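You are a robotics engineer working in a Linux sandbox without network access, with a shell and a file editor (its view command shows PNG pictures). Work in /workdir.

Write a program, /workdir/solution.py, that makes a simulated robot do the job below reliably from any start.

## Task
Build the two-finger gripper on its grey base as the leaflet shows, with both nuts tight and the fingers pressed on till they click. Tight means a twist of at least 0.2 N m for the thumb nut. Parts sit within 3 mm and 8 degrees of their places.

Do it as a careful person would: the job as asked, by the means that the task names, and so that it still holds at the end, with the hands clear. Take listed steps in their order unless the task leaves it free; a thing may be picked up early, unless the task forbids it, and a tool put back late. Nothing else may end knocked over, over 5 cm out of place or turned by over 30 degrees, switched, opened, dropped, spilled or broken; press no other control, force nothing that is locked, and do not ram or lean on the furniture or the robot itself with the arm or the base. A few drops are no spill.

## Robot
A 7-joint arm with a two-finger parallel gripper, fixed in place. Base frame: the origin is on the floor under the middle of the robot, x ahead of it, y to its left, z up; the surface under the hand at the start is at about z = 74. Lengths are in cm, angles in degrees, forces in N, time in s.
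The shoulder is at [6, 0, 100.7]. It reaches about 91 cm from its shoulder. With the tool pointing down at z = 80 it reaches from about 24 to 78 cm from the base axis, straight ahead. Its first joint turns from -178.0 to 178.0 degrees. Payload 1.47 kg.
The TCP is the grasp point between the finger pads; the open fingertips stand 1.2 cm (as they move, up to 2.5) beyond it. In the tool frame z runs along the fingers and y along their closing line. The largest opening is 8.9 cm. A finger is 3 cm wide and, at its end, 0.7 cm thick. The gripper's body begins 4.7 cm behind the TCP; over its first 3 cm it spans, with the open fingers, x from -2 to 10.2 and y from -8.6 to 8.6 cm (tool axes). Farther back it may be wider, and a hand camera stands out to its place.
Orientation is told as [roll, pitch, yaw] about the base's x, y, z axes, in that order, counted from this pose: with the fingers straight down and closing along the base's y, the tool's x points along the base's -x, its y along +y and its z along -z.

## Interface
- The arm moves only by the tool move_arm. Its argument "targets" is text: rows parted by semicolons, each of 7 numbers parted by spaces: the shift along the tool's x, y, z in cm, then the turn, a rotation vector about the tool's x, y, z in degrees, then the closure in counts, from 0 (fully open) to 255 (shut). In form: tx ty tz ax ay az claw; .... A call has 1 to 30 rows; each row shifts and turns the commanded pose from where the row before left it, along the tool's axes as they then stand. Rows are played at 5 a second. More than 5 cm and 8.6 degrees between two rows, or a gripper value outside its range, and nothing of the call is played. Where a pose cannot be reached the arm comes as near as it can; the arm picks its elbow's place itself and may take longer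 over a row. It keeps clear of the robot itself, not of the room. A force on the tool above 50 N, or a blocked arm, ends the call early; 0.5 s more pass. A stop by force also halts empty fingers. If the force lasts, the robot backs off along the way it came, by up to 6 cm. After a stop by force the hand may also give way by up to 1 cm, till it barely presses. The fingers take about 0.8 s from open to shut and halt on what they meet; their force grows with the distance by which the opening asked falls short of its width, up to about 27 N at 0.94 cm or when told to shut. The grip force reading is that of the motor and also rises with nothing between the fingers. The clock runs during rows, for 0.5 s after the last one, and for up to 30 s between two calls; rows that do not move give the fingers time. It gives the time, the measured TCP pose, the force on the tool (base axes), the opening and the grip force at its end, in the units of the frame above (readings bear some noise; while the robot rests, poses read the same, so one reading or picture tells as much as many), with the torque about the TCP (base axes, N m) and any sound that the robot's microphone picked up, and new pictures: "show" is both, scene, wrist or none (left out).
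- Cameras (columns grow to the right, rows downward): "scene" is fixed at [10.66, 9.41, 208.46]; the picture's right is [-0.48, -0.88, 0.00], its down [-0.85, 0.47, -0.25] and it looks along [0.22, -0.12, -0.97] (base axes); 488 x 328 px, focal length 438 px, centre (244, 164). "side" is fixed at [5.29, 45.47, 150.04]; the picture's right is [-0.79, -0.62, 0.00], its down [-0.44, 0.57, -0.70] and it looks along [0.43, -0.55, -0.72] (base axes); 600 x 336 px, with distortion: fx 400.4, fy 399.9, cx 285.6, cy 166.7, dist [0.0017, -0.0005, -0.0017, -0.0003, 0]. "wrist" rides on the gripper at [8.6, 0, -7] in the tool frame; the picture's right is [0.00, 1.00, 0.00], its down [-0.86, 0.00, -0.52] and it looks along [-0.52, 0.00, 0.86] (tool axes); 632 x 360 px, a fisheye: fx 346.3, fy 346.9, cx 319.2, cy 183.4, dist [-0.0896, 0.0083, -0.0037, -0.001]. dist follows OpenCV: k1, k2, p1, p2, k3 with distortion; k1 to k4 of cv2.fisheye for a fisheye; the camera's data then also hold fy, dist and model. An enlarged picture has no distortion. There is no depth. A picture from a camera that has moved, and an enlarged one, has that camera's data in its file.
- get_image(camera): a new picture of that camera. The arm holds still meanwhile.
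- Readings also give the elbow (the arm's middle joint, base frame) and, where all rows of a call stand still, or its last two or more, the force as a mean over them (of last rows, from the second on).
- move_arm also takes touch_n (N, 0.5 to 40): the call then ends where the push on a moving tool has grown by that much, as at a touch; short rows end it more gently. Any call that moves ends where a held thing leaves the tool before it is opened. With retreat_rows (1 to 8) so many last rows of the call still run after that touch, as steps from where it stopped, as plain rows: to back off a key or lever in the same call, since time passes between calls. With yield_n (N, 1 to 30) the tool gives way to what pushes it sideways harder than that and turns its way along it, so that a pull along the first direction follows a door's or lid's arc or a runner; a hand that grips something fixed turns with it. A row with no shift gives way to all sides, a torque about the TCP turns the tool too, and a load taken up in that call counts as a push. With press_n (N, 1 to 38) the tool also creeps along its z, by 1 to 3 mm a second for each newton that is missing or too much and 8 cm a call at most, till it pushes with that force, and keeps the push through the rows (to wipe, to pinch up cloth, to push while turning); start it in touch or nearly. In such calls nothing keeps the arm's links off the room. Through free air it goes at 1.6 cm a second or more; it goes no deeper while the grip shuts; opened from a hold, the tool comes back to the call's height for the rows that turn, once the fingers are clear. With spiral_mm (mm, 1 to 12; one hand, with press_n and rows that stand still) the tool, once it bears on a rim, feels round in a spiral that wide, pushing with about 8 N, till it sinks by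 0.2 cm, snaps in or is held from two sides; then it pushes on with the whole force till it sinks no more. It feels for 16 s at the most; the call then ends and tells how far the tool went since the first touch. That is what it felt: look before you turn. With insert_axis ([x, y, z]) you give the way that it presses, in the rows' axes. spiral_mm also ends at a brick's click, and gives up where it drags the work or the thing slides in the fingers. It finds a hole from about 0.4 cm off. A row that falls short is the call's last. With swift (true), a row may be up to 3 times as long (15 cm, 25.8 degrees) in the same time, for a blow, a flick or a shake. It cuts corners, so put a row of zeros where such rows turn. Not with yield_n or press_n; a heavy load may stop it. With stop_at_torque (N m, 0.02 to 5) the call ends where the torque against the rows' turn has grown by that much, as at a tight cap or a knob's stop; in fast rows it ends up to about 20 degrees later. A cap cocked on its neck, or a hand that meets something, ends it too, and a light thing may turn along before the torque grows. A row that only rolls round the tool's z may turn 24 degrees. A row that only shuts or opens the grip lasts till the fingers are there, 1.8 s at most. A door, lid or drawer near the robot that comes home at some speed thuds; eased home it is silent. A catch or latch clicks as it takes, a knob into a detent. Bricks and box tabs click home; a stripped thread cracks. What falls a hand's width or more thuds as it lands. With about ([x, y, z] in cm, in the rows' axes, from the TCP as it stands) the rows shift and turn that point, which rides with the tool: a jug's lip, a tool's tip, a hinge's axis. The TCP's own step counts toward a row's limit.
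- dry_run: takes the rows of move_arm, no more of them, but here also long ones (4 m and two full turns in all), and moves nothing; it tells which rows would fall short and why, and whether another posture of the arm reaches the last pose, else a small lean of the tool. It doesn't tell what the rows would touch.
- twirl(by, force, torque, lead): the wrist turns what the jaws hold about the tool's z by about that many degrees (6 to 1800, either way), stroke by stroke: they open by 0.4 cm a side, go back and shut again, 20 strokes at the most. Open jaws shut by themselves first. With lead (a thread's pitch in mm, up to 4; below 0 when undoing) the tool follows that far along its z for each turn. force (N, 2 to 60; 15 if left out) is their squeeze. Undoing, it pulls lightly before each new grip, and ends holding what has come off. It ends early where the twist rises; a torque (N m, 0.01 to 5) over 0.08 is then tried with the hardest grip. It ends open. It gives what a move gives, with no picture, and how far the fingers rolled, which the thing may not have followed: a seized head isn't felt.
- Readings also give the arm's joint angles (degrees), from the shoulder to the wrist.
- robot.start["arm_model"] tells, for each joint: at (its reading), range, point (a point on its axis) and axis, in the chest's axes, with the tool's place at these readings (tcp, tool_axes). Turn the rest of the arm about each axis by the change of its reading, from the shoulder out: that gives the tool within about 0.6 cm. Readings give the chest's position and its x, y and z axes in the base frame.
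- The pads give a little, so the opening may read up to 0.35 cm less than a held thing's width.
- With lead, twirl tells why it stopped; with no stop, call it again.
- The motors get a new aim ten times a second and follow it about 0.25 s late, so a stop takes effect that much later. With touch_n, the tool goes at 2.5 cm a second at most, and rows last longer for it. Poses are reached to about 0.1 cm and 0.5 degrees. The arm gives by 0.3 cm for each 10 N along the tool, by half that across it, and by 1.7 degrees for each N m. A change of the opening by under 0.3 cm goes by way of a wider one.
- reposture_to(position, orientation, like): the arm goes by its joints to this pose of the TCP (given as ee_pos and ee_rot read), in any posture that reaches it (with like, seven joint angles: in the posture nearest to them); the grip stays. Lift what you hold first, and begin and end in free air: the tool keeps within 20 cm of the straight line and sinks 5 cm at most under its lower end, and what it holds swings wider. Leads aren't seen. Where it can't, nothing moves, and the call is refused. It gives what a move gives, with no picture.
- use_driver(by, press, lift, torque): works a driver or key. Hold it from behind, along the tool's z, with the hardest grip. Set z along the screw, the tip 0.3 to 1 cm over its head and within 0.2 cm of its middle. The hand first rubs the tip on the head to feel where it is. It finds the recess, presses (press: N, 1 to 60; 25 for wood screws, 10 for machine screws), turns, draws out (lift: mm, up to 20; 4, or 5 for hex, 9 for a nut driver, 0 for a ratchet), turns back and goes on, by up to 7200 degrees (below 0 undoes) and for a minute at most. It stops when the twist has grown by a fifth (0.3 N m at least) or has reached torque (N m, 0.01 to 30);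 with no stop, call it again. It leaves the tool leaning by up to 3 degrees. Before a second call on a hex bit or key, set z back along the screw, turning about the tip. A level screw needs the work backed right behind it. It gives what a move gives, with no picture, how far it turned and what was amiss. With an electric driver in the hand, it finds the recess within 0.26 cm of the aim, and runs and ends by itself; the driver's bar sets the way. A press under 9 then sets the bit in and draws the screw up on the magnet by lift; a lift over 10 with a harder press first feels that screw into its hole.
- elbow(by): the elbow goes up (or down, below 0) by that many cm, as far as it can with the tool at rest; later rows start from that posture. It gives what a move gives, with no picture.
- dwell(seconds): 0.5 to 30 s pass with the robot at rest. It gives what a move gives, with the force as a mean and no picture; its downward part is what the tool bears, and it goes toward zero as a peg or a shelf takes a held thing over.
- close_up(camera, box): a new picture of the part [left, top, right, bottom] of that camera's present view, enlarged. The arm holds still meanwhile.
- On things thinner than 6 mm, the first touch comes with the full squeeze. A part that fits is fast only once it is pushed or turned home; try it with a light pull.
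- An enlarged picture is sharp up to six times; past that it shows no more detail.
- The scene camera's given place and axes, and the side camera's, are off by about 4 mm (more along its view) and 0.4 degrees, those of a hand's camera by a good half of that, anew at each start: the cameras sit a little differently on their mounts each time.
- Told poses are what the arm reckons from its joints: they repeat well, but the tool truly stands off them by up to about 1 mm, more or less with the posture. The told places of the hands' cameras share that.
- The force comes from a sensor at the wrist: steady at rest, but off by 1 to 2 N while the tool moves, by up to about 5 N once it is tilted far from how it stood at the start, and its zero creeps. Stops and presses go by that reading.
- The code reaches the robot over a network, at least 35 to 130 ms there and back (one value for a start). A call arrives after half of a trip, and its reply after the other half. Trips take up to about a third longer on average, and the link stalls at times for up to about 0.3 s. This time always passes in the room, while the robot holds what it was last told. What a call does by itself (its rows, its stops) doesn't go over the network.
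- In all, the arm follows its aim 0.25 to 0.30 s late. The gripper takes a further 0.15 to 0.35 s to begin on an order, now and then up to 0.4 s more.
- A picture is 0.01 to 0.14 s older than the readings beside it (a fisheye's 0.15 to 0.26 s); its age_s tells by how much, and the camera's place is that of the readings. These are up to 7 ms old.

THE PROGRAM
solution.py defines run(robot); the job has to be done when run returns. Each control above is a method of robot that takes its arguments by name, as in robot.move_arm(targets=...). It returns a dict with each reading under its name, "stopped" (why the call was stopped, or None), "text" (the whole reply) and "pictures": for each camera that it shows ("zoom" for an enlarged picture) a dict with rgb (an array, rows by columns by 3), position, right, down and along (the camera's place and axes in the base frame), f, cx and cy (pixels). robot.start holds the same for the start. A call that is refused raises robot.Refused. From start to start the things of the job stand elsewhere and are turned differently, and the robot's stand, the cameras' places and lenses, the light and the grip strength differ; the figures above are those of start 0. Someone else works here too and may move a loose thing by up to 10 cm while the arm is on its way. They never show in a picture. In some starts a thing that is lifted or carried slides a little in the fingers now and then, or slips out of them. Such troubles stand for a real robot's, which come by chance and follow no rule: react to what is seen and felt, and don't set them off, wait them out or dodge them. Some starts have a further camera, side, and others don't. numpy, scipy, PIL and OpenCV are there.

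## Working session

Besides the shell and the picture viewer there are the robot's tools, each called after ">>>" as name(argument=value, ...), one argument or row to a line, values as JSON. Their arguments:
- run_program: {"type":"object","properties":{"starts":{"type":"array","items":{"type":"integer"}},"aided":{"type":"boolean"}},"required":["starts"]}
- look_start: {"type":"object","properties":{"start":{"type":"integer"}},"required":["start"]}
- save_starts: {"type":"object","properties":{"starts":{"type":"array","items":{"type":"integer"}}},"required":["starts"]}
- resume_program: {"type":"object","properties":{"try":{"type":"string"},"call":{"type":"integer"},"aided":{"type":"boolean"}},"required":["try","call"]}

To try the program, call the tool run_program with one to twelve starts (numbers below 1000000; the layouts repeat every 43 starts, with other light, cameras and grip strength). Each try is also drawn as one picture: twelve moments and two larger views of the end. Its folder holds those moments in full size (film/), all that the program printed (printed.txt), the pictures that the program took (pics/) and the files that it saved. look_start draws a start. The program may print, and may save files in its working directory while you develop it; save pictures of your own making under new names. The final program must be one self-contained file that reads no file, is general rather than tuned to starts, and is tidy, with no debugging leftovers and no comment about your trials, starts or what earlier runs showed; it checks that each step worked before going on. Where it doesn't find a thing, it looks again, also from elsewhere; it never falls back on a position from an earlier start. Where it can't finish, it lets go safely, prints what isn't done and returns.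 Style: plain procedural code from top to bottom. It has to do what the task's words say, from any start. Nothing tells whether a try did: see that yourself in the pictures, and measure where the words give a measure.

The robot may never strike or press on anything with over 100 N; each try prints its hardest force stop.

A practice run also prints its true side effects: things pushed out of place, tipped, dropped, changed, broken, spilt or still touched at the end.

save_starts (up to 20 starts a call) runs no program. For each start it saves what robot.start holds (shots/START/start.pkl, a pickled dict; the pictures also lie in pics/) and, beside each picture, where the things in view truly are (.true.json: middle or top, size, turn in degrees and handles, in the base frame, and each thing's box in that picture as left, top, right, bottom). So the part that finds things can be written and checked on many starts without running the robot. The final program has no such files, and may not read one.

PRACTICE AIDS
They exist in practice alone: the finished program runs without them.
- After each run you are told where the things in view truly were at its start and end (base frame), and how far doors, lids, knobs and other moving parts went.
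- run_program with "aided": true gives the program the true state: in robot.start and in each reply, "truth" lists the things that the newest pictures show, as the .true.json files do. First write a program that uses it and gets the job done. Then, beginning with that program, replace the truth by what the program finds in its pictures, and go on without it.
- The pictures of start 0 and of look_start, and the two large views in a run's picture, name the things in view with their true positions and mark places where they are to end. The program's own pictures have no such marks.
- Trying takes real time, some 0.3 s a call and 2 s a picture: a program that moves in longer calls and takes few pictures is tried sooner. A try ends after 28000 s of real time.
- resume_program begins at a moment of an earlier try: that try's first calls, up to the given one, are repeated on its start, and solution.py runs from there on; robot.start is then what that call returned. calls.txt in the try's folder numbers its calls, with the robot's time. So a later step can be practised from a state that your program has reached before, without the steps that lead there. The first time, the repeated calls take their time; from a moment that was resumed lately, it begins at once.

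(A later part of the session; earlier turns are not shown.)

```bash
cd /workdir && cat src/20_arm.py src/30_vision.py
```

```text
# ---------------------------------------------------------------- moving the arm

def note(reply):
    rotation = Rotation.from_euler("xyz", reply["ee_rot"], degrees=True).as_matrix() @ DOWN
    state.update(tool=pose(reply["ee_pos"], rotation), joints=reply["joint angles"], width=reply["width"],
                 twist=reply["ft_torque"][2], heard=state.get("heard", "") + str(reply.get("heard", "")))
    return reply


def facing(yaw, pitch=0.0, roll=0.0):
    """The tool's axes: pitch leans the fingers to the camera's side, roll to the side of its y."""
    return turn(z=yaw) @ DOWN @ turn(x=-roll) @ turn(y=pitch)


def bearing(point):
    return np.degrees(np.arctan2(point[1] - SHOULDER[1], point[0] - SHOULDER[0]))


def wrist_place(T):
    return T[:3, 3] - HAND_LENGTH * T[:3, 2]


def wrist_roll(T):
    """About what the last joint reads at the tool pose T, with the elbow up."""
    return wrap(bearing(wrist_place(T)) + 180 - yaw_of(T[:3, :3] @ DOWN))


def stretch(T):
    """The distance from shoulder to wrist that the tool pose T calls for."""
    v = wrist_place(T) - SHOULDER
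    along = v @ T[:3, 2]
    return np.hypot(along, norm(v - along * T[:3, 2]) - WRIST_OFFSET)


def fingertips(width):
    """How far beyond the TCP the fingers end at this opening."""
    return np.sqrt(5.5 ** 2 - (width / 2 - 0.9) ** 2) - 2.96


def hand_boxes(width):
    """The hand's boxes in the tool frame, each as its eight corners."""
    tip = np.array([0, width / 2, fingertips(width)])
    boxes = [(np.array(box) + tip) * (1, side, 1) for box in FINGER for side in (-1, 1)] + BODY
    return np.array([box_corners(box) for box in boxes])


def play(rows, **options):
    for first in range(0, len(rows), 30):
        text = "; ".join(" ".join(f"{v:.4f}" for v in row) + f" {state['claw']}" for row in rows[first:first + 30])
        reply = note(state["robot"].move_arm(targets=text, **options))
        if reply["stopped"]:
            break
    return reply


def go(goal, step=3.0, **options):
    """In a straight line to the tool pose goal. Returns the last reply."""
    start = state["aim"]
    shift, by = goal[:3, 3] - start[:3, 3], rotvec(inv(start) @ goal)
    count = int(max(1, np.ceil(norm(shift) / step), np.ceil(norm(by) / 6)))
    rows = [[*(shift / count @ start[:3, :3] @ turn(*by * i / count)), *by / count] for i in range(count)]
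    reply = play(rows + [[0] * 6] * 2, **options)
    state["aim"] = pose(state["tool"][:3, 3], goal[:3, :3]) if reply["stopped"] else goal
    return reply


def arm_pose(joints):
    """The tool pose at these joint angles."""
    model, T = state["arm"], state["chest"]
    for angle, zero, point, axis in zip(joints, model["at"], model["point"], model["axis"]):
        R = turn(*np.multiply(axis, angle - zero))
        T = T @ pose(point - R @ point, R)
    return T @ pose(model["tcp"], np.transpose(model["tool_axes"]))


def posture_for(T):
    """Joint angles that give the tool pose with the elbow up."""
    def errors(joints):
        there = arm_pose(joints)
        return np.r_[there[:3, 3] - T[:3, 3], 0.3 * rotvec(inv(there) @ T), 0.01 * joints[2], 0.003 * joints[4]]

    return least_squares(errors, [bearing(wrist_place(T)), 10, 0, 110, 0, 70, wrist_roll(T)], max_nfev=25).x


def travel(goal, detours=2):
    """By the joints to a tool pose in free air, by higher stops where need be. Tells whether the tool got there."""
    posture = posture_for(goal)
    path = [arm_pose(joints) for joints in np.linspace(state["joints"], posture, 11)]
    if not detours or is_clear(path):
        angles = Rotation.from_matrix(goal[:3, :3] @ DOWN).as_euler("xyz", degrees=True)
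        with suppress(state["robot"].Refused):
            reply = note(state["robot"].reposture_to(position=goal[:3, 3].tolist(), orientation=angles.tolist(),
                                                     like=posture.tolist()))
            arrived = not reply["stopped"] and norm(state["tool"][:3, 3] - goal[:3, 3]) < 1
            state["aim"] = goal if arrived else state["tool"]
            return arrived
    stop = above(pose((path[0] + path[-1])[:3, 3] / 2, path[5][:3, :3]), 3)
    return detours > 0 and travel(stop, detours - 1) and travel(goal, detours - 1)


def claw_for(width):
    return int(np.clip(round((OPEN - width) / 0.035), 0, 255))


def set_opening(width):
    state["claw"] = claw_for(width)
    play([[0] * 6] * 2)


# ---------------------------------------------------------------- seeing

def told_camera(picture):
    axes = np.c_[picture["right"], picture["down"], picture["along"]]
    return pose(picture["position"], Rotation.from_matrix(axes).as_matrix())


def project(view, points):
    p = apply(inv(view["camera"]), points)
    return view["f"] * p[..., :2] / np.maximum(p[..., 2:], 0.5) + view["centre"]


def pixel_values(image, pixels):
    """The image's values at the pixels, those of its border for pixels outside."""
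    column = np.clip(pixels[..., 0] + 0.5, 0, image.shape[-1] - 1).astype(int)
    return image[np.clip(pixels[..., 1] + 0.5, 0, image.shape[-2] - 1).astype(int), column]


def colour_classes(rgb):
    """Each pixel's colour class, after taking out the cast that the table shows."""
    smooth = np.log(cv2.GaussianBlur(rgb.astype(np.float32), (0, 0), 1.2) + 5)
    red, blue = smooth[..., 0] - smooth[..., 1], smooth[..., 2] - smooth[..., 1]
    dark = smooth.max(2) < np.median(smooth[..., 1]) - 1.3
    greenish = (red < -0.08) & (abs(blue - TABLE_TINT[1]) < 0.2) & ~dark
    if greenish.mean() > 0.15:
        red += TABLE_TINT[0] - np.median(red[greenish])
        blue += TABLE_TINT[1] - np.median(blue[greenish])
    nearest = np.argmin([(red - a) ** 2 + (blue - b) ** 2 for _, a, b in CHROMA], 0)
    classes = np.array([c[0] for c in CHROMA], np.uint8)[nearest]
    classes[dark] = BLACK
    return classes


def make_view(picture, tool, width):
    """A pinhole picture with its camera, gradients, colour classes and the part that the hand leaves clear."""
    image = cv2.GaussianBlur(np.sqrt(picture["rgb"].astype(np.float32) + 12), (0, 0), 1.0)
    gx, gy = cv2.Sobel(image, -1, 1, 0) / 8, cv2.Sobel(image, -1, 0, 1) / 8
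    noise = max(float(np.median(np.sqrt((gx ** 2 + gy ** 2).sum(2) / 2))), 0.012)
    view = dict(told=told_camera(picture), camera=told_camera(picture) @ state["correction"], f=picture["f"],
                centre=np.array([picture["cx"], picture["cy"]]) - 0.5, colour=colour_classes(picture["rgb"]),
                gx=np.int16(16 * gx / noise), gy=np.int16(16 * gy / noise))
    blocked = np.pad(np.zeros(np.array(image.shape[:2]) - 2, np.uint8), 1, constant_values=1)
    for corners in hand_boxes(width)[:-len(BODY)]:
        cv2.fillConvexPoly(blocked, cv2.convexHull(project(view, apply(tool, corners)).astype(np.int32)), 1)
    view["clear"] = cv2.dilate(blocked, np.ones((7, 7))) == 0
    return view


def shoot(point, radius):
    """An enlarged view from the wrist camera of what lies within the radius of the point."""
    lens = state["lens"]
    ray = apply(inv(state["tool"] @ state["mount"]), point)
    angle = np.arctan2(norm(ray[:2]), ray[2])
    pixel = ray[:2] / (norm(ray[:2]) + 1e-9) * lens["f"] * angle * (1 + lens["dist"][0] * angle ** 2)
    size = np.array(lens["rgb"].shape[1::-1])
    half = int(np.clip(lens["f"] * np.arctan(radius / norm(ray)), 60, size.min() / 2))
    x, y = np.clip(pixel + (lens["cx"], lens["cy"]), half, size - half).astype(int).tolist()
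    reply = state["robot"].close_up(camera="wrist", box=[x - half, y - half, x + half, y + half])
    return make_view(reply["pictures"]["zoom"], state["tool"], state["width"])


def visible_edges(shape, eye):
    """Indices of the shape's edge points that show from the eye (given in the shape's frame)."""
    to_eye = eye - shape["points"]
    face1, face2 = (to_eye * shape["n1"]).sum(1) > 0, (to_eye * shape["n2"]).sum(1) > 0
    crease = (shape["n1"] * shape["n2"]).sum(1) < 0.88
    keep = np.flatnonzero((face1 != face2) | (face1 & crease))
    return keep[~hidden(shape["points"][keep], eye, shape, np.eye(4))]


def edge_points(view, shape, T, others=()):
    """Of the shape's edges in view: pixels, normals, weights, and how a nudge moves them along the normals."""
    eye = view["camera"][:3, 3]
    keep = visible_edges(shape, apply(inv(T), eye))
    keep = keep[pixel_values(view["clear"], project(view, apply(T, shape["points"][keep])))]
    for kind, at in others:
        keep = keep[~hidden(apply(T, shape["points"][keep]), eye, SHAPES[kind], at)]
    points = apply(T, shape["points"][keep])
    pixels = project(view, points)
    by_shift = np.stack([project(view, points + d) - pixels for d in np.eye(3) * 1e-3], 2) * 1e3
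    along = np.einsum("nij,nj->ni", by_shift, shape["along"][keep] @ T[:3, :3].T)
    length = norm(along, axis=1) + 1e-9
    normals = along[:, ::-1] * (1, -1) / length[:, None]
    slopes = np.einsum("ni,nij->nj", normals, by_shift)
    slopes = np.c_[slopes, np.radians(np.cross(points - apply(T, shape["middle"]), slopes))]
    return pixels, normals, shape["share"][keep] * length * norm(points - eye, axis=1) / view["f"], slopes


def edge_profiles(view, pixels, normals, reach):
    """Along each normal, pixel by pixel: the exact offsets of the picture's edges and their strengths (0 to 1)."""
    offsets = np.arange(-reach - 1, reach + 2.0)
    along = normals[:, ::-1] * (1, -1)
    gx = gy = 0
    for side in (-1.5, 0, 1.5):
        at = ((pixels + side * along)[:, None] + offsets[:, None] * normals[:, None]).astype(np.float32)
        gx = gx + cv2.remap(view["gx"], at, None, cv2.INTER_LINEAR) / 48
        gy = gy + cv2.remap(view["gy"], at, None, cv2.INTER_LINEAR) / 48
    nx, ny = normals[:, 0, None, None], normals[:, 1, None, None]
    across, lengthwise = norm(gx * nx + gy * ny, axis=2), norm(gx * ny - gy * nx, axis=2)
    left, mid, right = across[:, :-2], across[:, 1:-1], across[:, 2:]
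    peak = (mid > left) & (mid >= right) & (mid > 1.7 * lengthwise[:, 1:-1])
    where = offsets[1:-1] + peak * 0.5 * (right - left) / np.maximum(2 * mid - left - right, 1e-6)
    return where, peak * mid ** 4 / (mid ** 4 + 3.5 ** 4)


def nearest_edges(where, strength, expected, sigma):
    votes = strength * np.exp(-0.5 * ((where - expected[:, None]) / sigma) ** 2)
    rows, best = np.arange(len(where)), votes.argmax(1)
    return where[rows, best], votes[rows, best]


def best_step(slopes, weights, strength, moved, width):
    """The step that brings most edge points onto edges, by sampling ever more narrowly."""
    reach = strength.shape[1] // 2
    distance = np.minimum(ndimage.distance_transform_edt(strength < 0.5, sampling=(99, 1)), 99)
    distance[:, [0, -1]] = 99
    rows, steps = np.arange(len(slopes)), np.zeros((1, 6))
    for narrow in (1, 0.5, 0.3, 0.18, 0.1, 0.06):
        steps = np.r_[steps, steps[random.integers(len(steps), size=700)] + random.normal(0, width * narrow, (700, 6))]
        votes = np.exp(-0.5 * (distance / max(1.2, 0.1 * reach * narrow)) ** 2)
        columns = np.clip(steps @ slopes.T + reach + 0.5, 0, 2 * reach).astype(int)
        scores = votes[rows, columns] @ weights / weights.sum() - 0.004 * ((moved + steps) ** 2).sum(1)
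        steps = steps[np.argsort(-scores)[:int(5 + 30 * narrow)]]
    return steps[0]


def fit(kind, T, views, spread, others=(), axes=np.eye(3)):
    """The pose, within about the spread (three shifts, three turns) of T, at which the views show the thing.

    Also returns the share of its edges that the views bear out there.
    """
    shape, basis, moved = SHAPES[kind], np.kron(np.eye(2), axes) * spread, np.zeros(6)
    for width in (1.0, 0.3, 0, 0):
        seen = [(view, *edge_points(view, shape, T, others)) for view in views]
        seen = [s for s in seen if len(s[1]) > 5]
        if not seen:
            return T, 0.0
        weights, slopes = np.concatenate([s[3] for s in seen]), np.concatenate([s[4] for s in seen]) @ basis
        reach = int(np.clip(3 * width * np.percentile(norm(slopes, axis=1), 80), 6, 90))
        where, strength = np.concatenate([edge_profiles(*s[:3], reach) for s in seen], 1)
        step = best_step(slopes, weights, strength, moved, width) if width else np.zeros(6)
        for sigma in (2.0, 1.5, 1.2):
            offsets, votes = nearest_edges(where, strength, slopes @ step, sigma)
            pull = slopes.T * (votes * weights * 150 / max(weights.sum(), 40))
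            step = np.linalg.solve(pull @ slopes + np.eye(6), pull @ offsets - moved)
        T, moved = nudge(T, basis @ step, apply(T, shape["middle"])), moved + step
    return T, votes @ weights / weights.sum()
```

```bash
cd /workdir && cat src/35_search.py src/40_finding.py
```

```text
def edge_distances(view, colour):
    """For eight directions: how many pixels away the nearest such edge is that borders on the colour."""
    if colour not in view:
        gx, gy = np.float32(view["gx"]), np.float32(view["gy"])
        xx, yy, xy = (gx * gx).sum(2), (gy * gy).sum(2), (gx * gy).sum(2)
        angle, size = 0.5 * np.arctan2(2 * xy, xx - yy), np.sqrt(xx + yy)
        edges = cv2.Canny(np.int16(size * np.cos(angle)), np.int16(size * np.sin(angle)), 50, 80, L2gradient=True)
        edges = (edges > 0) & (cv2.dilate(np.uint8(view["colour"] == colour), np.ones((7, 7))) > 0)
        view[colour] = np.vstack([
            cv2.distanceTransform(np.uint8(~edges | (abs(wrap(angle - k * np.pi / 8, np.pi)) > 0.4)), cv2.DIST_L2, 3)
            for k in range(8)]).clip(0, 255).astype(np.uint8)
    return view[colour]


def templates(shape, directions):
    """For each direction to the eye: 60 of the edge points that show, and the edges' directions there."""
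    keys, index = np.unique(np.round(3 * directions).astype(int) @ (1, 7, 49), return_inverse=True)
    for number, key in enumerate(keys):
        if key not in shape["templates"]:
            direction = np.round(3 * directions[np.argmax(index == number)])
            direction /= norm(direction)
            keep = visible_edges(shape, shape["middle"] + (25 + shape["radius"]) * direction)
            total = np.cumsum(shape["share"][keep] * norm(np.cross(shape["along"][keep], direction), axis=1))
            keep = keep[np.searchsorted(total, (np.arange(60) + 0.5) / 60 * total[-1])]
            shape["templates"][key] = np.float32([shape["points"][keep] - shape["middle"], shape["along"][keep]])
    return np.array([shape["templates"][key] for key in keys]), index


def template_scores(kind, rotations, middles, view, tolerance):
    """For the thing at each of the middles, turned so: the sum of its edge points' matches, and their number."""
    to_camera = inv(view["camera"])
    ahead, turns = np.float32(apply(to_camera, middles)), np.float32(to_camera[:3, :3] @ rotations)
    table, index = templates(SHAPES[kind], ((-ahead / norm(ahead, axis=1)[:, None])[:, None] @ turns)[:, 0])
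    turns = np.swapaxes(turns, -1, -2).copy()
    points, along = table[index, 0] @ turns + ahead[:, None], table[index, 1] @ turns
    rays = points[..., :2] / points[..., 2:]
    along = along[..., :2] - rays * along[..., 2:]
    height, width = view["clear"].shape
    pixels = np.clip(rays * view["f"] + np.float32(view["centre"] + 0.5), 0, (width - 1, height - 1)).astype(int)
    band = np.round(np.arctan2(-along[..., 0], along[..., 1]) * 8 / np.pi).astype(int) % 8
    clear = view["clear"][pixels[..., 1], pixels[..., 0]]
    miss = edge_distances(view, COLOUR[kind])[band * height + pixels[..., 1], pixels[..., 0]]
    miss = miss * points[..., 2] / (view["f"] * tolerance)
    return (clear / (1 + miss ** 2)).sum(1), clear.sum(1)


def plausible(kind, middles, view):
    """Whether the view has each place in sight, and whether it shows the thing's colour there, amid the table's."""
    pixels = project(view, middles)
    scale = view["f"] / norm(view["camera"][:3, 3] - middles.mean(0))
    near, round_about = int(1.6 * scale) + 1, int(2 * (SHAPES[kind]["radius"] + 1.5) * scale)
    coloured = cv2.blur(np.float32(view["colour"] == COLOUR[kind]), (near, near)) > 0.08
    amid_table = cv2.blur(np.float32(view["colour"] == TABLE), (round_about, round_about)) > 0.25
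    return pixel_values(view["clear"], pixels), pixel_values(coloured & amid_table, pixels)


def colour_share(kind, T, views):
    """How well the views' colours suit the thing: its own along its upper edges, the table's round it."""
    shape, inside, outside = SHAPES[kind], [], []
    for view in views:
        eye = view["camera"][:3, 3]
        keep = visible_edges(shape, apply(inv(T), eye))
        keep = keep[np.maximum(shape["n1"][keep] @ T[2, :3], shape["n2"][keep] @ T[2, :3]) > 0.45]
        pixels = project(view, apply(T, shape["points"][keep]))
        coloured = cv2.dilate(np.uint8(view["colour"] == COLOUR[kind]), np.ones((7, 7)))
        inside += list(pixel_values(coloured, pixels)[pixel_values(view["clear"], pixels)])
        pixels, angles = project(view, apply(T, shape["starts"])), np.arange(40) * np.pi / 20
        ways = np.c_[np.cos(angles), np.sin(angles)]
        pixels = pixels[(ways @ pixels.T).argmax(1)] + ways * (3 + 0.3 * view["f"] / norm(eye - T[:3, 3]))
        outside += list((pixel_values(view["colour"], pixels) == TABLE)[pixel_values(view["clear"], pixels)])
    return np.mean(inside) * min(1, 0.4 + np.mean(outside)) if inside and outside else 0.0


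def search(kind, views, rest, centre, extent, count):
    """The likeliest poses of a thing that rests as given within the extent of the centre: (score, pose), best first."""
    shape = SHAPES[kind]
    tolerance = 0.12 + 0.03 * shape["radius"]
    steps = np.arange(-extent, extent, 1.5 * tolerance)
    places = grid(steps, steps)
    places = places[norm(places, axis=1) < extent] + centre[:2]
    middles = np.c_[places, np.full(len(places), apply(rest, shape["middle"])[2])]
    in_sight, likely = np.swapaxes([plausible(kind, middles, view) for view in views], 0, 1)
    keep = (in_sight & likely).sum(0) > 0.5 * in_sight.sum(0)
    middles, in_sight = middles[keep], in_sight[:, keep]
    arm = norm(((shape["starts"] - shape["middle"]) @ rest[:3, :3].T)[:, :2], axis=1).max()
    period = PERIOD[kind] if tilt_of(rest) % 180 < 1 else 360
    yaws = np.linspace(0, period, int(np.radians(period) * arm / (2 * tolerance)) + 1, endpoint=False)
    hits, counts = np.zeros((2, len(middles), len(yaws)))
    for view, use in zip(views, in_sight):
        for j, yaw in enumerate(yaws if use.any() else ()):
            hit, number = template_scores(kind, turn(z=yaw) @ rest[:3, :3], middles[use], view, tolerance)
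            hits[use, j] += hit
            counts[use, j] += number
    scores, found = hits / np.maximum(counts + 4, 44), []
    while len(found) < count and scores.size and scores.max() > 0.3:
        i, j = np.unravel_index(scores.argmax(), scores.shape)
        T = pose(middles[i], turn(z=yaws[j]) @ rest[:3, :3]) @ pose(-shape["middle"])
        showing = [view for view, use in zip(views, in_sight) if use[i]]
        T, share = fit(kind, T, showing, [0.4, 0.4, 0.1, 0, 0, bool(period) * 60 * tolerance / arm])
        if kind == "cover" and share > 0.3:
            aslant, better = fit(kind, T, showing, [0.3, 0.3, 0.4, 8, 3, 1], axes=T[:3, :3])
            T, share = (aslant, better) if better > share + 0.06 and tilt_of(aslant) > 2.5 else (T, share)
        found.append((share * colour_share(kind, T, showing), T))
        near = norm(middles - middles[i], axis=1) < 0.35 * shape["radius"] + 0.5
        scores[np.ix_(near, abs(wrap(yaws - yaws[j], period or 360)) < 20)] = 0
    return sorted(found, key=lambda item: -item[0])


def unexplained(view, things):
    """The view without the edges that belong to these things."""
    known = np.zeros(view["clear"].shape, np.uint8)
    for number, (kind, T) in enumerate(things):
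        scale = view["f"] / norm(view["camera"][:3, 3] - T[:3, 3])
        pixels, normals = edge_points(view, SHAPES[kind], T, things[:number] + things[number + 1:])[:2]
        along = normals[:, ::-1] * (0.12 * scale, -0.12 * scale)
        cv2.polylines(known, np.int32(np.stack([pixels - along, pixels + along], 1) + 0.5), False, 1, 4)
    keep = known == 0
    return dict({key: view[key] for key in ("camera", "f", "centre", "colour")}, clear=view["clear"] & keep,
                gx=view["gx"] * keep[..., None], gy=view["gy"] * keep[..., None])


def likely_middles(kind, views, places, count):
    """A draw from the places, favouring those round which all views show edges and the thing's colour."""
    weights = np.ones(len(places))
    for view in views:
        edges = np.float32(edge_distances(view, COLOUR[kind]).reshape(8, *view["clear"].shape).min(0) == 0)
        spread = 0.4 * SHAPES[kind]["radius"] * view["f"] / norm(view["camera"][:3, 3] - places.mean(0))
        density = cv2.GaussianBlur(np.pad(edges[1:-1, 1:-1], 1), (0, 0), spread)
        weights *= pixel_values(density, project(view, places)) + 1e-4
    return places[random.choice(len(places), count, p=weights / weights.sum())]


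def sunk_share(shape, rotations, middles, floor):
    """For the thing at each of the middles, turned so: how much of it would lie below the floor, a map of heights."""
    points = shape["points"][::len(shape["points"]) // 16] - shape["middle"]
    points = points @ np.swapaxes(rotations, -1, -2) + middles[:, None]
    return (points[..., 2] < pixel_values(floor, to_cells(points)) - 0.3).mean(1)


def evolve(kind, views, places, floor):
    """The poses, at first drawn at random round the places and then bettered, that match the views best."""
    shape, middles = SHAPES[kind], likely_middles(kind, views, places, 40000)
    leans = random.normal(0, 1, (len(middles), 3)) * random.choice([15, 50, 120], (len(middles), 1)) * (1, 1, 0)
    rotations = (Rotation.from_rotvec(leans, degrees=True)
                 * Rotation.from_rotvec(random.uniform(0, 2 * np.pi, (len(middles), 1)) * (0, 0, 1)))
    for keep, step in ((600, 0.6), (400, 0.45), (250, 0.35), (150, 0.25), (80, 0.18), (40, 0.12), (8, 0.1)):
        tolerance, turns = step * (0.4 + 0.08 * shape["radius"]), rotations.as_matrix()
        hits, counts = np.sum([template_scores(kind, turns, middles, view, tolerance) for view in views], 0)
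        scores = (hits / (counts + 15 * len(views)) - sunk_share(shape, turns, middles, floor)).reshape(-1, 40)
        best = (40 * np.arange(len(scores)) + scores.argmax(1))[np.argsort(-scores.max(1))[:keep]]
        moves = (random.normal(0, 0.7 * step, (keep, 40, 6)) * (np.arange(40) > 0)[:, None]).reshape(-1, 6)
        middles = middles[np.repeat(best, 40)] + moves[:, :3]
        rotations = Rotation.from_rotvec(moves[:, 3:] / shape["radius"] ** 0.7) * rotations[np.repeat(best, 40)]
    return [pose(*at) @ pose(-shape["middle"]) for at in zip(middles[::40], rotations[::40].as_matrix())]


def best_of(found):
    return max(found, key=lambda item: item[0], default=(0, None))


def hunt(kind, views, point, extent):
    """The likeliest pose of a part that leans or lies anyhow near the point, among the known things: (score, pose)."""
    shape, things = SHAPES[kind], assembly() + state["loose"]
    masked = [unexplained(view, things) for view in views]
    heights = table_level() + np.minimum(height_map(), 14)
    floor = cv2.erode(heights, np.ones((5, 5)))

    def refined(T):
        T = fit(kind, T, views, [0.2] * 3 + [14 / shape["radius"]] * 3, things)[0]
        middle = middle_of(kind, T)
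        own, whole = [sum(edge_points(view, shape, T, others)[2].sum() for view in group)
                      for group, others in ((masked, things), (views, ()))]
        sights = sum(pixel_values(view["clear"], project(view, middle)) for view in views) * is_low(middle)
        share = fit(kind, T, masked, [0.01] * 6, things)[1] * min(1, 2.5 * own / (whole + 1), sights / 2)
        return share - sunk_share(shape, T[:3, :3], middle[None], floor)[0], T

    places = point + random.uniform(-extent, extent, (200000, 3))
    places = places[is_low(places)]
    beneath = pixel_values(cv2.dilate(heights, np.ones((int(shape["radius"] / CELL),) * 2)), to_cells(places))
    places[:, 2] = random.uniform(pixel_values(floor, to_cells(places)), beneath + shape["radius"] + 1)
    score, T = best_of(map(refined, evolve(kind, masked, places, floor)))
    places = middle_of(kind, T) + random.normal(0, 0.2 * shape["radius"], (20000, 3))
    score, T = best_of([(score, T), *map(refined, evolve(kind, masked, places, floor))])
    pivots = [shape["middle"]] + [piece.mean(0) for piece in shape["pieces"][:2]]
    score, T = best_of([(score, T)] + [refined(T @ flipped(axis, pivot)) for pivot in pivots for axis in range(3)])
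    return score, T @ flipped(1, shape["middle"]) if kind in REVERSIBLE and tilt_of(T) > 90 else T


# ---------------------------------------------------------------- finding the things

def looking_at(point, distance, rotation):
    """The tool pose with these axes at which the wrist camera looks at the point from that far."""
    return pose(point - rotation @ apply(state["mount"], (0, 0, distance)), rotation)


def look_from(point, distance, radius, aside, pitch):
    """A view of the point with the hand turned aside and pitched so, or None where the arm doesn't get there."""
    goal = looking_at(point, distance, facing(bearing(point) + 180 + aside, pitch))
    if stretch(goal) > LONGEST_STRETCH or risks([goal])[0] > 100 or not travel(goal):
        return None
    play([[0] * 6])
    return shoot(point, radius)


def look_down(point, distance, radius=40.0, aside=0.0):
    return look_from(point, distance, radius, aside, np.clip(0.8 * (norm((point - SHOULDER)[:2]) - 30), 0, 45))


def look_round(point, distance, radius):
    """Up to three views of the point from nearly above."""
    views = [look_down(point, distance, radius, aside) for aside in (-55, 0, 55)]
    return [view for view in views if view]


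def look_aslant(point, radius):
    """Up to three slanting views of the point, from sides as far apart as the arm allows."""
    views = []
    for side in (-1, 0, 1):
        for aside, pitch in ((120, 0), (90, 0), (60, 15), (55, 30), (40, 45)):
            view = look_from(point, 27, radius, side * aside, pitch)
            if view:
                views.append(view)
                break
    return views


def find_base():
    for reach, angle in grid((52, 65, 38), (20, 50, -15, 85, -50)):
        point = apply(flat(*SHOULDER[:2], TABLE_HEIGHT, angle), (reach, 0, 0))
        view = look_down(point, 46)
        found = search("base", [view], flat(0, 0, TABLE_HEIGHT), point, 36, 4) if view else []
        if found and found[0][0] > 0.55:
            T = found[0][1]
            return T if T[:2, 1] @ T[:2, 3] > 0 else T @ flat(0, 0, 0, 180)
    raise Trouble("the grey base is nowhere to be seen")


def calibrate():
    """Views the base from several sides, for its exact place and the camera's exact seat on the hand."""
    base, marks, sightings = state["base"], SHAPES["base"]["points"][::20], []
    middle = apply(base, (0, 0, 2.5))
    for aside, pitch, distance in ((0, 30, 24), (-55, 0, 23), (-120, 5, 23), (-90, 25, 24),
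                                   (0, 0, 22), (90, 25, 24), (120, 5, 23), (55, 0, 23)):
        view = look_from(middle, distance, 11, aside, pitch)
        T, share = fit("base", base, [view] if view else [], [0.3, 0.3, 0.3, 0.4, 0.4, 1])
        if share > 0.5:
            sightings.append((view, project(view, apply(T, marks))))
    if len(sightings) < 3:
        raise Trouble("the base doesn't show well enough to measure it")

    def poses(p):
        return pose(p[:3], turn(*p[3:6])), base @ flat(*p[6:])

    def errors(p):
        correction, T = poses(p)
        misses = [project(dict(view, camera=view["told"] @ correction), apply(T, marks)) - pixels
                  for view, pixels in sightings]
        return np.r_[np.ravel(misses) / np.sqrt(len(marks)), p[:6] / 0.4]

    state["correction"], state["base"] = poses(least_squares(errors, np.zeros(10), x_scale=0.1).x)


def table_level():
    return state["base"][2, 3]


def middle_of(kind, T):
    return apply(T, SHAPES[kind]["middle"])


def covers(kind, T, points, margin):
    """Which of the points lie over or under the thing."""
    corners = np.float32(apply(T, SHAPES[kind]["starts"])[:, :2])
    centre, size, angle = cv2.minAreaRect(corners)
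    return (abs((points[..., :2] - centre) @ turn(z=angle)[:2, :2]) < np.array(size) / 2 + margin).all(-1)


def table_rests(kind):
    """The ways in which the part can rest on the table, upright first."""
    if kind not in state["rests"]:
        rests = [np.eye(4)] + [lying(kind, side) for side in SIDES[kind]]
        state["rests"][kind] = [raised(rest, table_level()) for rest in rests]
    return state["rests"][kind]


def likely_rests(kind, fallen):
    stand = [flat(0, 0, table_level() + STAND_HEIGHT)] if kind == "cover" else []
    return table_rests(kind)[:None if fallen else 1] + stand


def count_loose(kind):
    return sum(thing[0] == kind for thing in state["loose"])


def count_built(kind):
    return sum(key[0] == kind for key in state["built"])


def count_lost(kind):
    return COUNT[kind] - count_loose(kind) - count_built(kind)


def is_new(kind, T):
    """Whether a part at the pose T stands apart from the known things."""
    return not any(covers(*thing, middle_of(kind, T), 0.3) for thing in [("base", state["base"])] + state["loose"])


def identify(views, kinds):
    """Adds to the loose things the lost parts of these kinds that the views show upright, the surest first."""
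    found = [(score, kind, T) for kind in kinds for rest in likely_rests(kind, False)
             for score, T in search(kind, views, rest, state["base"][:3, 3], 55, 3 + 3 * COUNT[kind])]
    for score, kind, T in sorted(found, key=lambda item: -item[0]):
        if score > 0.4 and count_lost(kind) and is_new(kind, T):
            state["loose"].append((kind, T))


def resting_pose(kind, views, rests, point, extent):
    """The likeliest pose of a part that rests in one of these ways within the extent of the point: (score, pose)."""
    return best_of(item for rest in rests for item in search(kind, views, rest, point, extent, 4)
                   if is_new(kind, item[1]))


def ground_cells():
    """The ground map's cells: rows run away from the robot, columns along the studs."""
    u, v = np.meshgrid(np.arange(-60, 60, CELL), np.arange(-40, 40, CELL))
    return apply(state["base"], np.stack([u, v, 0 * u], 2))


def map_ground(views):
    """Heights of all but the parts: small things are low, large ones rise like the leaflet, the table ends at walls."""
    cells = ground_cells()
    bare = np.zeros(cells.shape[:2], bool)
    for view in views:
        bare |= pixel_values((view["colour"] == TABLE) & view["clear"], project(view, cells))
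    front = np.argmax(bare.mean(1) > 0.1) + 8
    bare[:front] = True
    large = cv2.morphologyEx(np.uint8(~bare), cv2.MORPH_OPEN, np.ones((int(12 / CELL),) * 2))
    for kind, T in [("base", state["base"])] + state["loose"]:
        bare |= covers(kind, T, cells, 0.6 if kind != "cover" else 0) & (large == 0)
    rows = np.arange(len(bare))[:, None]
    depth = CELL * (rows - np.maximum.accumulate(np.where(large, 0, rows), 0))
    state.update(ground=np.float32(np.where(bare, 0, 1.2 + 1.75 * depth)), table=bare & (rows > front))
    state["ground"][:, state["table"].mean(0) < 0.03] = 99


def overview(aside=0.0):
    """Views of the whole work area."""
    spots = [(-30, -13), (-30, 5), (-10, 5), (-10, -13), (10, -13), (10, 5), (30, 5), (30, -13)]
    views = [look_down(apply(state["base"], (u, v, 0)), 36, aside=aside) for u, v in spots]
    return [view for view in views if view]


def survey():
    views = []
    for aside in (0, 40):
        lost = [kind for kind in COUNT if count_lost(kind)]
        if lost:
            views += overview(aside)
            identify(views, lost)
    map_ground(views)
    state["last place"] = state["base"][:3, 3]


def strange_spots(kind, views):
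    """Places on the table where the views show the part's colour and no known thing accounts for it, plainest first."""
    cells, radius = ground_cells() + (0, 0, 0.5), SHAPES[kind]["radius"]
    pieces = [apply(T, piece) for other, T in assembly() + state["loose"] for piece in SHAPES[other]["pieces"]]
    votes, sights = np.zeros((2, *cells.shape[:2]))
    for view in views:
        known, pixels = np.uint8(~view["clear"]), project(view, cells)
        for piece in pieces:
            cv2.fillConvexPoly(known, cv2.convexHull(np.int32(project(view, piece))), 1)
        clear = pixel_values(cv2.dilate(known, np.ones((7, 7))) == 0, pixels)
        rays = view["camera"][:3, 3] - cells
        for height in (3, 6, 10, 15):
            clear &= pixel_values(state["ground"], to_cells(cells + height * rays / rays[..., 2:])) < height + 2
        votes += clear & pixel_values(view["colour"] == COLOUR[kind], pixels)
        sights += clear
    fringe = cv2.dilate(np.uint8(state["table"]), np.ones((13, 13))) * (state["ground"] < 1.3)
    weights = np.where(state["table"], 1, 0.25 * fringe)
    share, spots = cv2.GaussianBlur((votes / (sights + 0.5)) ** 3 * weights, (0, 0), 0.5 * radius / CELL), []
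    while len(spots) < 3 and share.max() > 0.05:
        spots.append(cells[np.unravel_index(share.argmax(), share.shape)])
        share[norm(cells - spots[-1], axis=2) < radius + 3] = 0
    return spots


def examine(kind, point, extent):
    """The likeliest pose of a lost part within the extent of the point, however it rests or leans: (score, pose)."""
    views = look_aslant(point, extent + SHAPES[kind]["radius"] + 1)
    best = resting_pose(kind, views, likely_rests(kind, True) if views else (), point, extent)
    if views and best[0] < 0.72:
        score, T = hunt(kind, views, point, extent)
        best = best_of([best, (score - 0.06, T)])
    return best
```

```bash
cd /workdir && cat src/50_planning.py src/60_handling.py
```

```text
# ---------------------------------------------------------------- planning

def assembly():
    """The base and the parts on it, as (kind, pose)."""
    return [("base", state["base"])] + [(kind, state["base"] @ T) for (kind, _), T in state["built"].items()]


def to_cells(points):
    return (apply(inv(state["base"]), points)[..., :2] + (60, 40)) / CELL


def is_low(points):
    """Whether the points are over the open table, and not over a large thing that stands on it."""
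    return pixel_values(state["ground"], to_cells(points)) < 3


def height_map(without=()):
    """Heights over the table of all known things but those given and the part that is being fetched."""
    things = assembly() + [thing for thing in state["loose"] if not any(thing is other for other in without)]
    pieces = [apply(T, piece) for kind, T in things for piece in SHAPES[kind]["pieces"]]
    heights = np.zeros_like(state["ground"])
    for corners in sorted(pieces, key=lambda c: c[:, 2].max()):
        hull = cv2.convexHull(np.int32(np.round(to_cells(corners))))
        cv2.fillConvexPoly(heights, hull, float(corners[:, 2].max() - table_level()))
    return np.maximum(heights, state["ground"])


def danger_maps(*without):
    """Pairs of a cost and the heights under which the hand incurs it, for ever wider margins."""
    heights, maps = height_map(without), []
    for margin, cost in ((0.0, 200), (0.3, 100), (0.6, 20), (1.0, 6), (2.0, 2)):
        disc = cv2.getStructuringElement(cv2.MORPH_ELLIPSE, (2 * round(margin / CELL) + 1,) * 2)
        wide = cv2.dilate(heights, disc)
        maps.append((cost, table_level() + wide + margin * (wide > 0)))
    return maps


def hand_points(width):
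    lines = [np.linspace(c[0], c[-1], 4 if norm(c[-1] - c[0]) < 5 else 7).T for c in hand_boxes(width)]
    return np.vstack([np.stack(np.meshgrid(*line), 3).reshape(-1, 3) for line in lines])


def danger(maps, T, points):
    points = apply(T, points)
    cells = to_cells(points)
    hits = [(cost, np.count_nonzero(points[:, 2] < pixel_values(heights, cells))) for cost, heights in maps]
    return sum(cost * (1 + 0.02 * number) for cost, number in hits if number)


def risks(path):
    """The hand's danger at each of the tool poses; none is known before the ground is mapped."""
    if "ground" not in state:
        return [0] * len(path)
    maps, points = danger_maps(), hand_points(state["width"])
    return [danger(maps, T, points) for T in path]


def is_clear(path):
    """Whether the hand, going through these tool poses, neither sags nor comes nearer to things than at the ends."""
    heights, dangers = [lowest(T) for T in path], risks(path)
    floor = min(heights[0], heights[-1], TABLE_HEIGHT + 16) - 0.6
    return min(heights) > floor and max(dangers) <= max(dangers[0], dangers[-1], 15)


def wariness(T):
    """A cost for tool poses that are like ones which have been tried in vain."""
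    return sum(40 * np.exp(-(norm((T - tried)[:3, 3]) / 6) ** 2 - (norm(rotvec(inv(T) @ tried)) / 25) ** 2)
               for tried in state["tried"])


def strain(T):
    """A cost for tool poses near the limits of the arm; infinite beyond them."""
    twisted = abs(wrist_roll(T)) + 0.3 * (180 - tilt_of(T))
    if not 16 < stretch(T) < LONGEST_STRETCH or twisted > 168:
        return np.inf
    return (twisted / 70) ** 2 + max(0, twisted - 145) + max(0, abs(stretch(T) - 41) - 21)


def above(T, by):
    """The tool pose raised, and drawn towards the shoulder if the arm is too short for that."""
    T = raised(T, by)
    while stretch(T) > LONGEST_STRETCH:
        T = pose(np.r_[SHOULDER[:2] - T[:2, 3], 0] * 0.002) @ T
    return T


def backed_off(T, by):
    """The tool pose raised within the plane of its pads."""
    way = np.array([0, 0, 1.0]) - T[2, 1] * T[:3, 1]
    return above(pose(by * way / way[2]) @ T, 0)


def lowest(T):
    """The height of the lowest point of the fingers and of what they hold, at the tool pose T."""
    points = hand_boxes(1.8).reshape(-1, 3)
    if state["held"]:
        kind, held = state["held"]
        points = np.r_[points, apply(held, SHAPES[kind]["starts"])]
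    return apply(T, points)[:, 2].min()


def aloft(T):
    """The tool pose raised until the hand and its load clear all the parts."""
    top = max(apply(at, SHAPES[kind]["starts"])[:, 2].max() for kind, at in assembly() + state["loose"])
    return above(T, max(0.0, top + 2.0 - lowest(T)))


def seat_pose(kind, number):
    return flat(0, 0, 0, 180 * number) @ flat(*SEATS[kind][:3])


def best_seat(kind, held):
    """For a part held so: a cost, the free seat's number and the part's turn on it that suit the arm best."""
    options = []
    for number in range(COUNT[kind]):
        for yaw in range(0, 360, PERIOD[kind] or 180) if (kind, number) not in state["built"] else ():
            seat = seat_pose(kind, number) @ flat(0, 0, 0, yaw)
            T = seat @ inv(held)
            crosswise, outward = abs(T[1, 0]), T[0, 0] * np.sign(seat[0, 3])
            options.append((strain(state["base"] @ raised(T, 3)) + 8 * crosswise - outward, number, yaw))
    return min(options)


def in_hand(kind, T, tool, centre, across):
    """The part's pose in the tool frame once the fingers have squared and centred it."""
    held = inv(tool) @ T
    skew = np.degrees(np.cross(held[:3, :3] @ across, (0, 1, 0)))
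    held = nudge(held, np.r_[0, 0, 0, skew], apply(held, centre))
    held[1, 3] -= apply(held, centre)[1]
    if not PERIOD[kind]:
        x, y = held[1 if abs(across[2]) < 0.5 else 0, :2]
        held = held @ flat(0, 0, 0, np.degrees(np.arctan2(y, x)) - 90)
    return held


def grasp_pose(point, rotation, width):
    """The tool pose at which the fingers reach down to the point's height on either side of it."""
    anchor = (-0.9 * np.clip(rotation[2, 0] / 0.25, -1, 1), 0, fingertips(width))
    T = pose(point - rotation @ anchor, rotation)
    ends = [apply(T, box)[:, 2].min() for box in hand_boxes(width)[:2]]
    return raised(T, max(point[2] - max(ends), table_level() + 0.1 - min(ends)))


def awkwardness(pitch, roll):
    """A cost for a hand that leans close to the table."""
    return (pitch / (12 if pitch > 0 else 7)) ** 2 + (roll / 6) ** 2


def ways_down(kind, held):
    """The ways to set down a part that is held so, each with a cost that grows with its tilt and its risk to topple."""
    for rest, twin in [(rest, held @ twin) for rest in table_rests(kind) for twin in state["twins"][kind]]:
        up = twin[:3, :3] @ rest[2, :3]
        exact, roll = np.degrees([np.arctan2(up[0], -up[2]), np.arcsin(np.clip(up[1], -1, 1))])
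        if abs(roll) < 25 and LEAST_PITCH - 36 < exact < MOST_PITCH + 36:
            limits = toppling(kind, rest[2, :3], np.copysign(1, exact) * np.cross(rest[2, :3], twin[1, :3]))
            for short in (0, 0.2, 0.4, 0.6):
                pitch = exact - np.copysign(short * limits[0], exact)
                if LEAST_PITCH < pitch <= MOST_PITCH and pitch * exact >= 0:
                    yield dict(cost=1.2 * tilt_of(rest) + awkwardness(pitch, roll) + 80 * short ** 2, held=twin,
                               rest=rest, level=facing(0, pitch, roll), wobble=(1 + 3 * short) * 500 / limits.min())


def down_cost(kind, held, width, way):
    """The way's cost, with that for the part's fall if the fingers reach the table first."""
    up = way["level"][2]
    ends = grid((-1.5, 1.5), (-width / 2 - 0.7, width / 2 + 0.7)) @ up[:2] + fingertips(width) * up[2]
    return way["cost"] + way["wobble"] * max(0, (apply(held, SHAPES[kind]["starts"]) @ up).min() - ends.min())


def upright_grasps(kind, T):
    """The grasps on a part that stands upright, each with a cost."""
    for x, y, z, yaws, width, spare, most_roll, final in GRIPS[kind] if tilt_of(T) < 10 else ():
        point, rolls = apply(T, (x, y, z)), [roll for roll in ROLLS if abs(roll) <= most_roll]
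        for yaw, (pitch, roll) in [(yaw, lean) for yaw in yaws for lean in grid(PITCHES, rolls)]:
            tool = grasp_pose(point, T[:3, :3] @ facing(yaw, pitch, roll), width)
            grasp = dict(tool=tool, width=width, opening=min(OPEN, width + spare), centre=(x, y, z),
                         across=turn(z=yaw)[:, 1], final=final and not pitch and not roll)
            shallow = max(apply(tool, box)[:, 2].min() for box in hand_boxes(width)[:2]) - point[2]
            cost = 0.3 * pitch + abs(roll) + abs(x) * (kind in ("case", "cover")) + 60 * max(0, shallow - 0.4)
            if grasp["final"]:
                yield cost + best_seat(kind, in_hand(kind, T, tool, (x, y, z), grasp["across"]))[0], grasp
            else:
                yield cost + REGRIP_COST + 5 * (not final), grasp


def pad_poses(patch, level, pitch, width):
    """Tool poses, pitched from the axes level, that bring the pads over the patch in various ways, clear of the table."""
    rotation, middle = level @ turn(y=pitch), patch.mean(0)
    sideways, _, downward = ((patch - middle) @ level).T
    ends = hand_boxes(width)[:2].reshape(-1, 3) @ rotation[2]
    for side in np.linspace(sideways.min() - 0.6, sideways.max() + 0.6, 7):
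        for depth in (0.7, 1.2, 1.9, 2.8):
            T = pose(middle + level @ (side, 0, downward.min() + depth), rotation)
            T = T @ pose((1.5 * np.sign(pitch), 0, -fingertips(width)))
            lift = max(0, table_level() + 0.1 - T[2, 3] - ends.min())
            yield pose(level[:, 2] * lift / level[2, 2]) @ T
            if lift:
                break


def hold_cost(kind, held, patch, area, width):
    """A cost for a part held so by a patch of that area: infinite if the pads miss it or the hand fouls the part."""
    tip, (x, _, z) = fingertips(width), apply(held, patch).T
    under = (abs(x) < 1.4) & (z < tip - 0.27) & (z > tip - 2.1)
    x, y, z = apply(held, SHAPES[kind]["points"]).T
    fouled = (abs(x) < 1.6) & (z < tip + 0.05) & (abs(abs(y) - width / 2 - 1.0) < 0.85) | (z < -4.2)
    if under.mean() * area < 0.15 or fouled.any():
        return np.inf
    return 6 / (under.mean() * area) + 3 * norm(patch[under].mean(0) - SHAPES[kind]["middle"])


def loose_grasps(kind, T, askew):
    """The grasps on a part in any pose, with the fingers so far askew; their costs tell how well it can be set down."""
    spin = 0 if PERIOD[kind] else np.degrees(np.arctan2(T[2, 1], T[2, 0]))
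    for centre, turns, (length, width, height) in LOOSE_GRIPS[kind]:
        face = np.insert(grid(*np.outer((length, height), np.linspace(-0.46, 0.46, 12))), 1, 0, 1)
        for frame in [pose(centre, turn(z=spin + yaw) @ turn(x=tip)) for yaw, tip in turns]:
            patch, across, way = apply(frame, face), frame[:3, 1], (T @ frame)[:3, 1]
            yaw, slope = np.degrees([np.arctan2(-way[0], way[1]), np.arcsin(np.clip(way[2], -1, 1))])
            rolls = [roll for roll in {round(slope), round(slope - np.clip(slope, -18, 18))} if abs(roll) < 33]
            for roll, pitch in grid(rolls if PERIOD[kind] or abs(slope) < 20 or across[2] else (), LOOSE_PITCHES):
                ways = None
                for tool in pad_poses(apply(T, patch), facing(yaw + askew, 0, roll), pitch, width):
                    held = in_hand(kind, T, tool, centre, across)
                    cost = hold_cost(kind, held, apply(inv(held) @ inv(tool) @ T, patch), length * height, width)
                    if cost < np.inf:
                        ways = ways or sorted(ways_down(kind, held), key=lambda way: way["cost"])[:4]
                        cost += min((down_cost(kind, held, width, way) for way in ways), default=np.inf)
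                        cost += REGRIP_COST + awkwardness(pitch, roll) + 0.5 * abs(slope - roll) + 2 * abs(askew)
                        yield cost, dict(tool=tool, width=width, opening=min(OPEN, width + 1.3 + 0.1 * abs(askew)),
                                         centre=centre, across=across, final=False)


def cheapest(options, maps, least=np.inf):
    """Of options (cost, dict with tool and opening): the cheapest under least once arm and surroundings count."""
    options, best = [(cost + strain(raised(way["tool"], 2)), way) for cost, way in options], None
    for cost, way in sorted(options, key=lambda option: option[0]):
        if cost < least:
            cost += danger(maps, way["tool"], hand_points(way["opening"])) + wariness(way["tool"])
        if cost < least:
            least, best = cost, way
    return least, best


def best_grasp(kind, T, maps, skews=(0,)):
    """A cost and the best way to take the part; "final" tells whether it can be built in from that grip."""
    cost, grasp = cheapest(upright_grasps(kind, T), maps)
    for askew in skews:
        if cost > 120 + 8 * abs(askew):
            cost, better = cheapest(loose_grasps(kind, T, askew), maps, cost)
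            grasp = better or grasp
    return cost, grasp


def plan_grasp(kind, T):
    grasp = best_grasp(kind, T, danger_maps(), (0, -20, 20, -38, 38))[1]
    if not grasp:
        raise Trouble(f"the {kind} is out of reach")
    state["plan"] = grasp["tool"]
    return grasp


def next_thing(kind):
    """The thing to take next: a part of this kind, first one that lies on the base, or a neighbour in its way."""
    things = [thing for thing in state["loose"] if thing[0] == kind]
    fallen = [thing for thing in things if covers("base", state["base"], middle_of(*thing), 0.5)]
    options = [(best_grasp(*thing, danger_maps(thing))[0], thing) for thing in fallen or things]
    cost, thing = min(options, key=lambda option: option[0])
    options = [(cost, thing)]
    for other in state["loose"] if cost > 150 else ():
        gap = norm(middle_of(*other) - middle_of(*thing)) - SHAPES[other[0]]["radius"] - SHAPES[kind]["radius"]
        if other is not thing and gap < 5:
            freed = best_grasp(*thing, danger_maps(thing, other))[0]
            options.append((freed + 60 + 0.5 * best_grasp(*other, danger_maps(other))[0], other))
    return min(options, key=lambda option: option[0])[1]


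def free_spots(near, room_needed):
    """Bare places on the table with their costs: roomy, within easy reach and close to the point near."""
    room = cv2.distanceTransform(np.uint8((height_map() == 0) & state["table"]), cv2.DIST_L2, 5)[::10, ::10] * CELL
    cells = ground_cells()[::10, ::10]
    reach = norm((cells - SHOULDER)[..., :2], axis=2)
    cost = (0.5 * norm((cells - near)[..., :2], axis=2) + 15 * np.maximum(0, room_needed - room)
            + 5 * np.maximum(0, abs(reach - 52) - 12)).ravel()
    return [(cost[i], cells.reshape(-1, 3)[i]) for i in np.argsort(cost)[:150]]


def plan_put_down():
    """The tool pose at which to set the held part down, and the pose in which it then rests, handy for the next grasp."""
    kind, maps, plans = state["held"][0], danger_maps(), []
    middle = middle_of(*state["held"])
    spots = free_spots(apply(state["tool"], middle), SHAPES[kind]["radius"] + 4.5)
    ways = [(down_cost(*state["held"], state["width"], way), way) for way in ways_down(*state["held"])]
    for aside in range(-150, 151, 30):
        options = []
        for cost, way in sorted(ways, key=lambda item: item[0])[:5]:
            height = table_level() - lowest(pose(rotation=way["level"]))
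            for spot_cost, spot in spots:
                rotation = turn(z=bearing(spot) + 180 + aside) @ way["level"]
                tool = pose(np.r_[(spot - rotation @ middle)[:2], height], rotation)
                options.append((cost + spot_cost, dict(way, tool=tool, opening=state["width"] + 1)))
        plans.append(cheapest(options, maps))
    least, best = np.inf, None
    for cost, way in sorted(plans, key=lambda plan: plan[0]):
        if cost < least:
            T = pose(rotation=turn(z=yaw_of(way["tool"] @ way["held"] @ inv(way["rest"])))) @ way["rest"]
            T = pose(np.r_[(apply(way["tool"], middle) - middle_of(kind, T))[:2], 0]) @ T
            cost += min(best_grasp(kind, T, maps)[0], 500) - 1.2 * tilt_of(T)
            least, best = (cost, (way["tool"], T)) if cost < least else (least, best)
    if not best:
        raise Trouble(f"there is no place to set the {kind} down")
    state["plan"] = best[0]
    return best
# ---------------------------------------------------------------- handling the parts

def rise():
    go(aloft(state["aim"]), step=2.0)


def fly(goal):
    """Up, and over all the parts to above the tool pose goal."""
    if lowest(state["aim"]) < lowest(aloft(state["aim"])) - 0.3:
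        rise()
    check_hold()
    arrived = travel(aloft(goal))
    check_hold()
    if not arrived:
        raise Trouble("the arm doesn't get there")


def check_hold():
    if state["held"] and state["width"] < 0.5 * state["grip width"]:
        kind = state["held"][0]
        state.update({"last place": middle_of(kind, held_pose()), "held": None})
        raise Trouble(f"the {kind} has slipped out of the fingers")


def held_pose():
    return state["tool"] @ state["held"][1]


def view_of(kind, T, margin=2.0):
    return shoot(middle_of(kind, T), max(margin + 4.5, SHAPES[kind]["radius"] + margin))


def look_closely(kind, T):
    """The part's exact pose, seen from where the hand is."""
    middle = middle_of(kind, T)
    view = shoot(middle, SHAPES[kind]["radius"] + 2.5)
    rest = min(likely_rests(kind, True), key=lambda rest: norm(rest[2, :3] - T[2, :3]) + abs(rest[2, 3] - T[2, 3]))
    if norm(rest[2, :3] - T[2, :3]) < 0.04 and abs(rest[2, 3] - T[2, 3]) < 0.6:
        score, T = resting_pose(kind, [view], [rest], middle, 1.5)
        if score < 0.7:
            other, U = resting_pose(kind, [view], likely_rests(kind, True), middle, 2.5)
            score, T = (other, U) if other > score + 0.1 else (score, T)
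    else:
        T, score = fit(kind, T, [view], [0.15, 0.15, 0.1, 2, 2, 2], assembly())
    if score < 0.42:
        raise Trouble(f"the {kind} is no longer where it was")
    return T


def reach_for(kind, T, grasp):
    """Lowers the open fingers round the part and makes sure that it is still between them."""
    tool, top = grasp["tool"], apply(T, SHAPES[kind]["starts"])[:, 2].max()
    if state["claw"] != claw_for(grasp["opening"]):
        set_opening(grasp["opening"])
    if not go(backed_off(tool, max(1.0, top + 1.0 - lowest(tool))), step=1.0, touch_n=6)["stopped"]:
        go(tool, step=0.3, touch_n=5)
    if norm((state["aim"] - tool)[:3, 3]) > 0.25:
        raise Trouble(f"the fingers meet something on the way to the {kind}")
    if fit(kind, T, [view_of(kind, T)], [0.15, 0.15, 0.1, 0.5, 0.5, 1.5], assembly())[1] < 0.3:
        raise Trouble(f"the {kind} is no longer where it was")
    if top < table_level() + 0.7 and go(raised(tool, -0.7), step=0.07, touch_n=2)["stopped"]:
        level = state["tool"][2, 3] + fingertips(grasp["width"]) - fingertips(state["width"]) + 0.02
        go(raised(tool, level - tool[2, 3]), step=0.1)


def take(kind, T):
    """Picks the part up. Tells whether it is held so that it can be built in."""
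    grasp = plan_grasp(kind, T)
    for _ in range(2):
        planned = grasp["tool"]
        fly(planned)
        set_opening(OPEN if planned[2, 0] > 0.65 else grasp["opening"])
        T = look_closely(kind, T)
        grasp = plan_grasp(kind, T)
        if norm(rotvec(inv(planned) @ grasp["tool"])) < 25:
            break
    else:
        fly(grasp["tool"])
    reach_for(kind, T, grasp)
    if kind == "cover":
        set_opening(grasp["width"] - 0.2)
    set_opening(0)
    if not -0.5 < state["width"] - grasp["width"] < 0.3 or state["width"] < 0.03:
        set_opening(grasp["opening"])
        raise Trouble(f"the fingers don't close properly on the {kind}")
    held = in_hand(kind, T, state["tool"], grasp["centre"], grasp["across"])
    state.update({"held": (kind, held), "grip width": state["width"], "plan": None})
    if tilt_of(T) > 10:
        state["tried"].append(grasp["tool"])
    return grasp["final"]


def let_go():
    set_opening(state["width"] + (1.0 if state["width"] > 0.5 else 0.4))
    state["held"] = None


def put_down():
    """Sets the held part down on a free spot of the table, as upright as the grip allows."""
    kind = state["held"][0]
    tool, T = plan_put_down()
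    fly(tool)
    if not go(raised(tool, 1.5), step=1.0, touch_n=5)["stopped"]:
        go(raised(tool, -0.4), step=0.15, touch_n=3)
    check_hold()
    if state["tool"][2, 3] > tool[2, 3] + 1:
        raise Trouble(f"the {kind} doesn't get down to the table")
    let_go()
    state["loose"].append((kind, T))
    state["plan"] = None
    rise()
```

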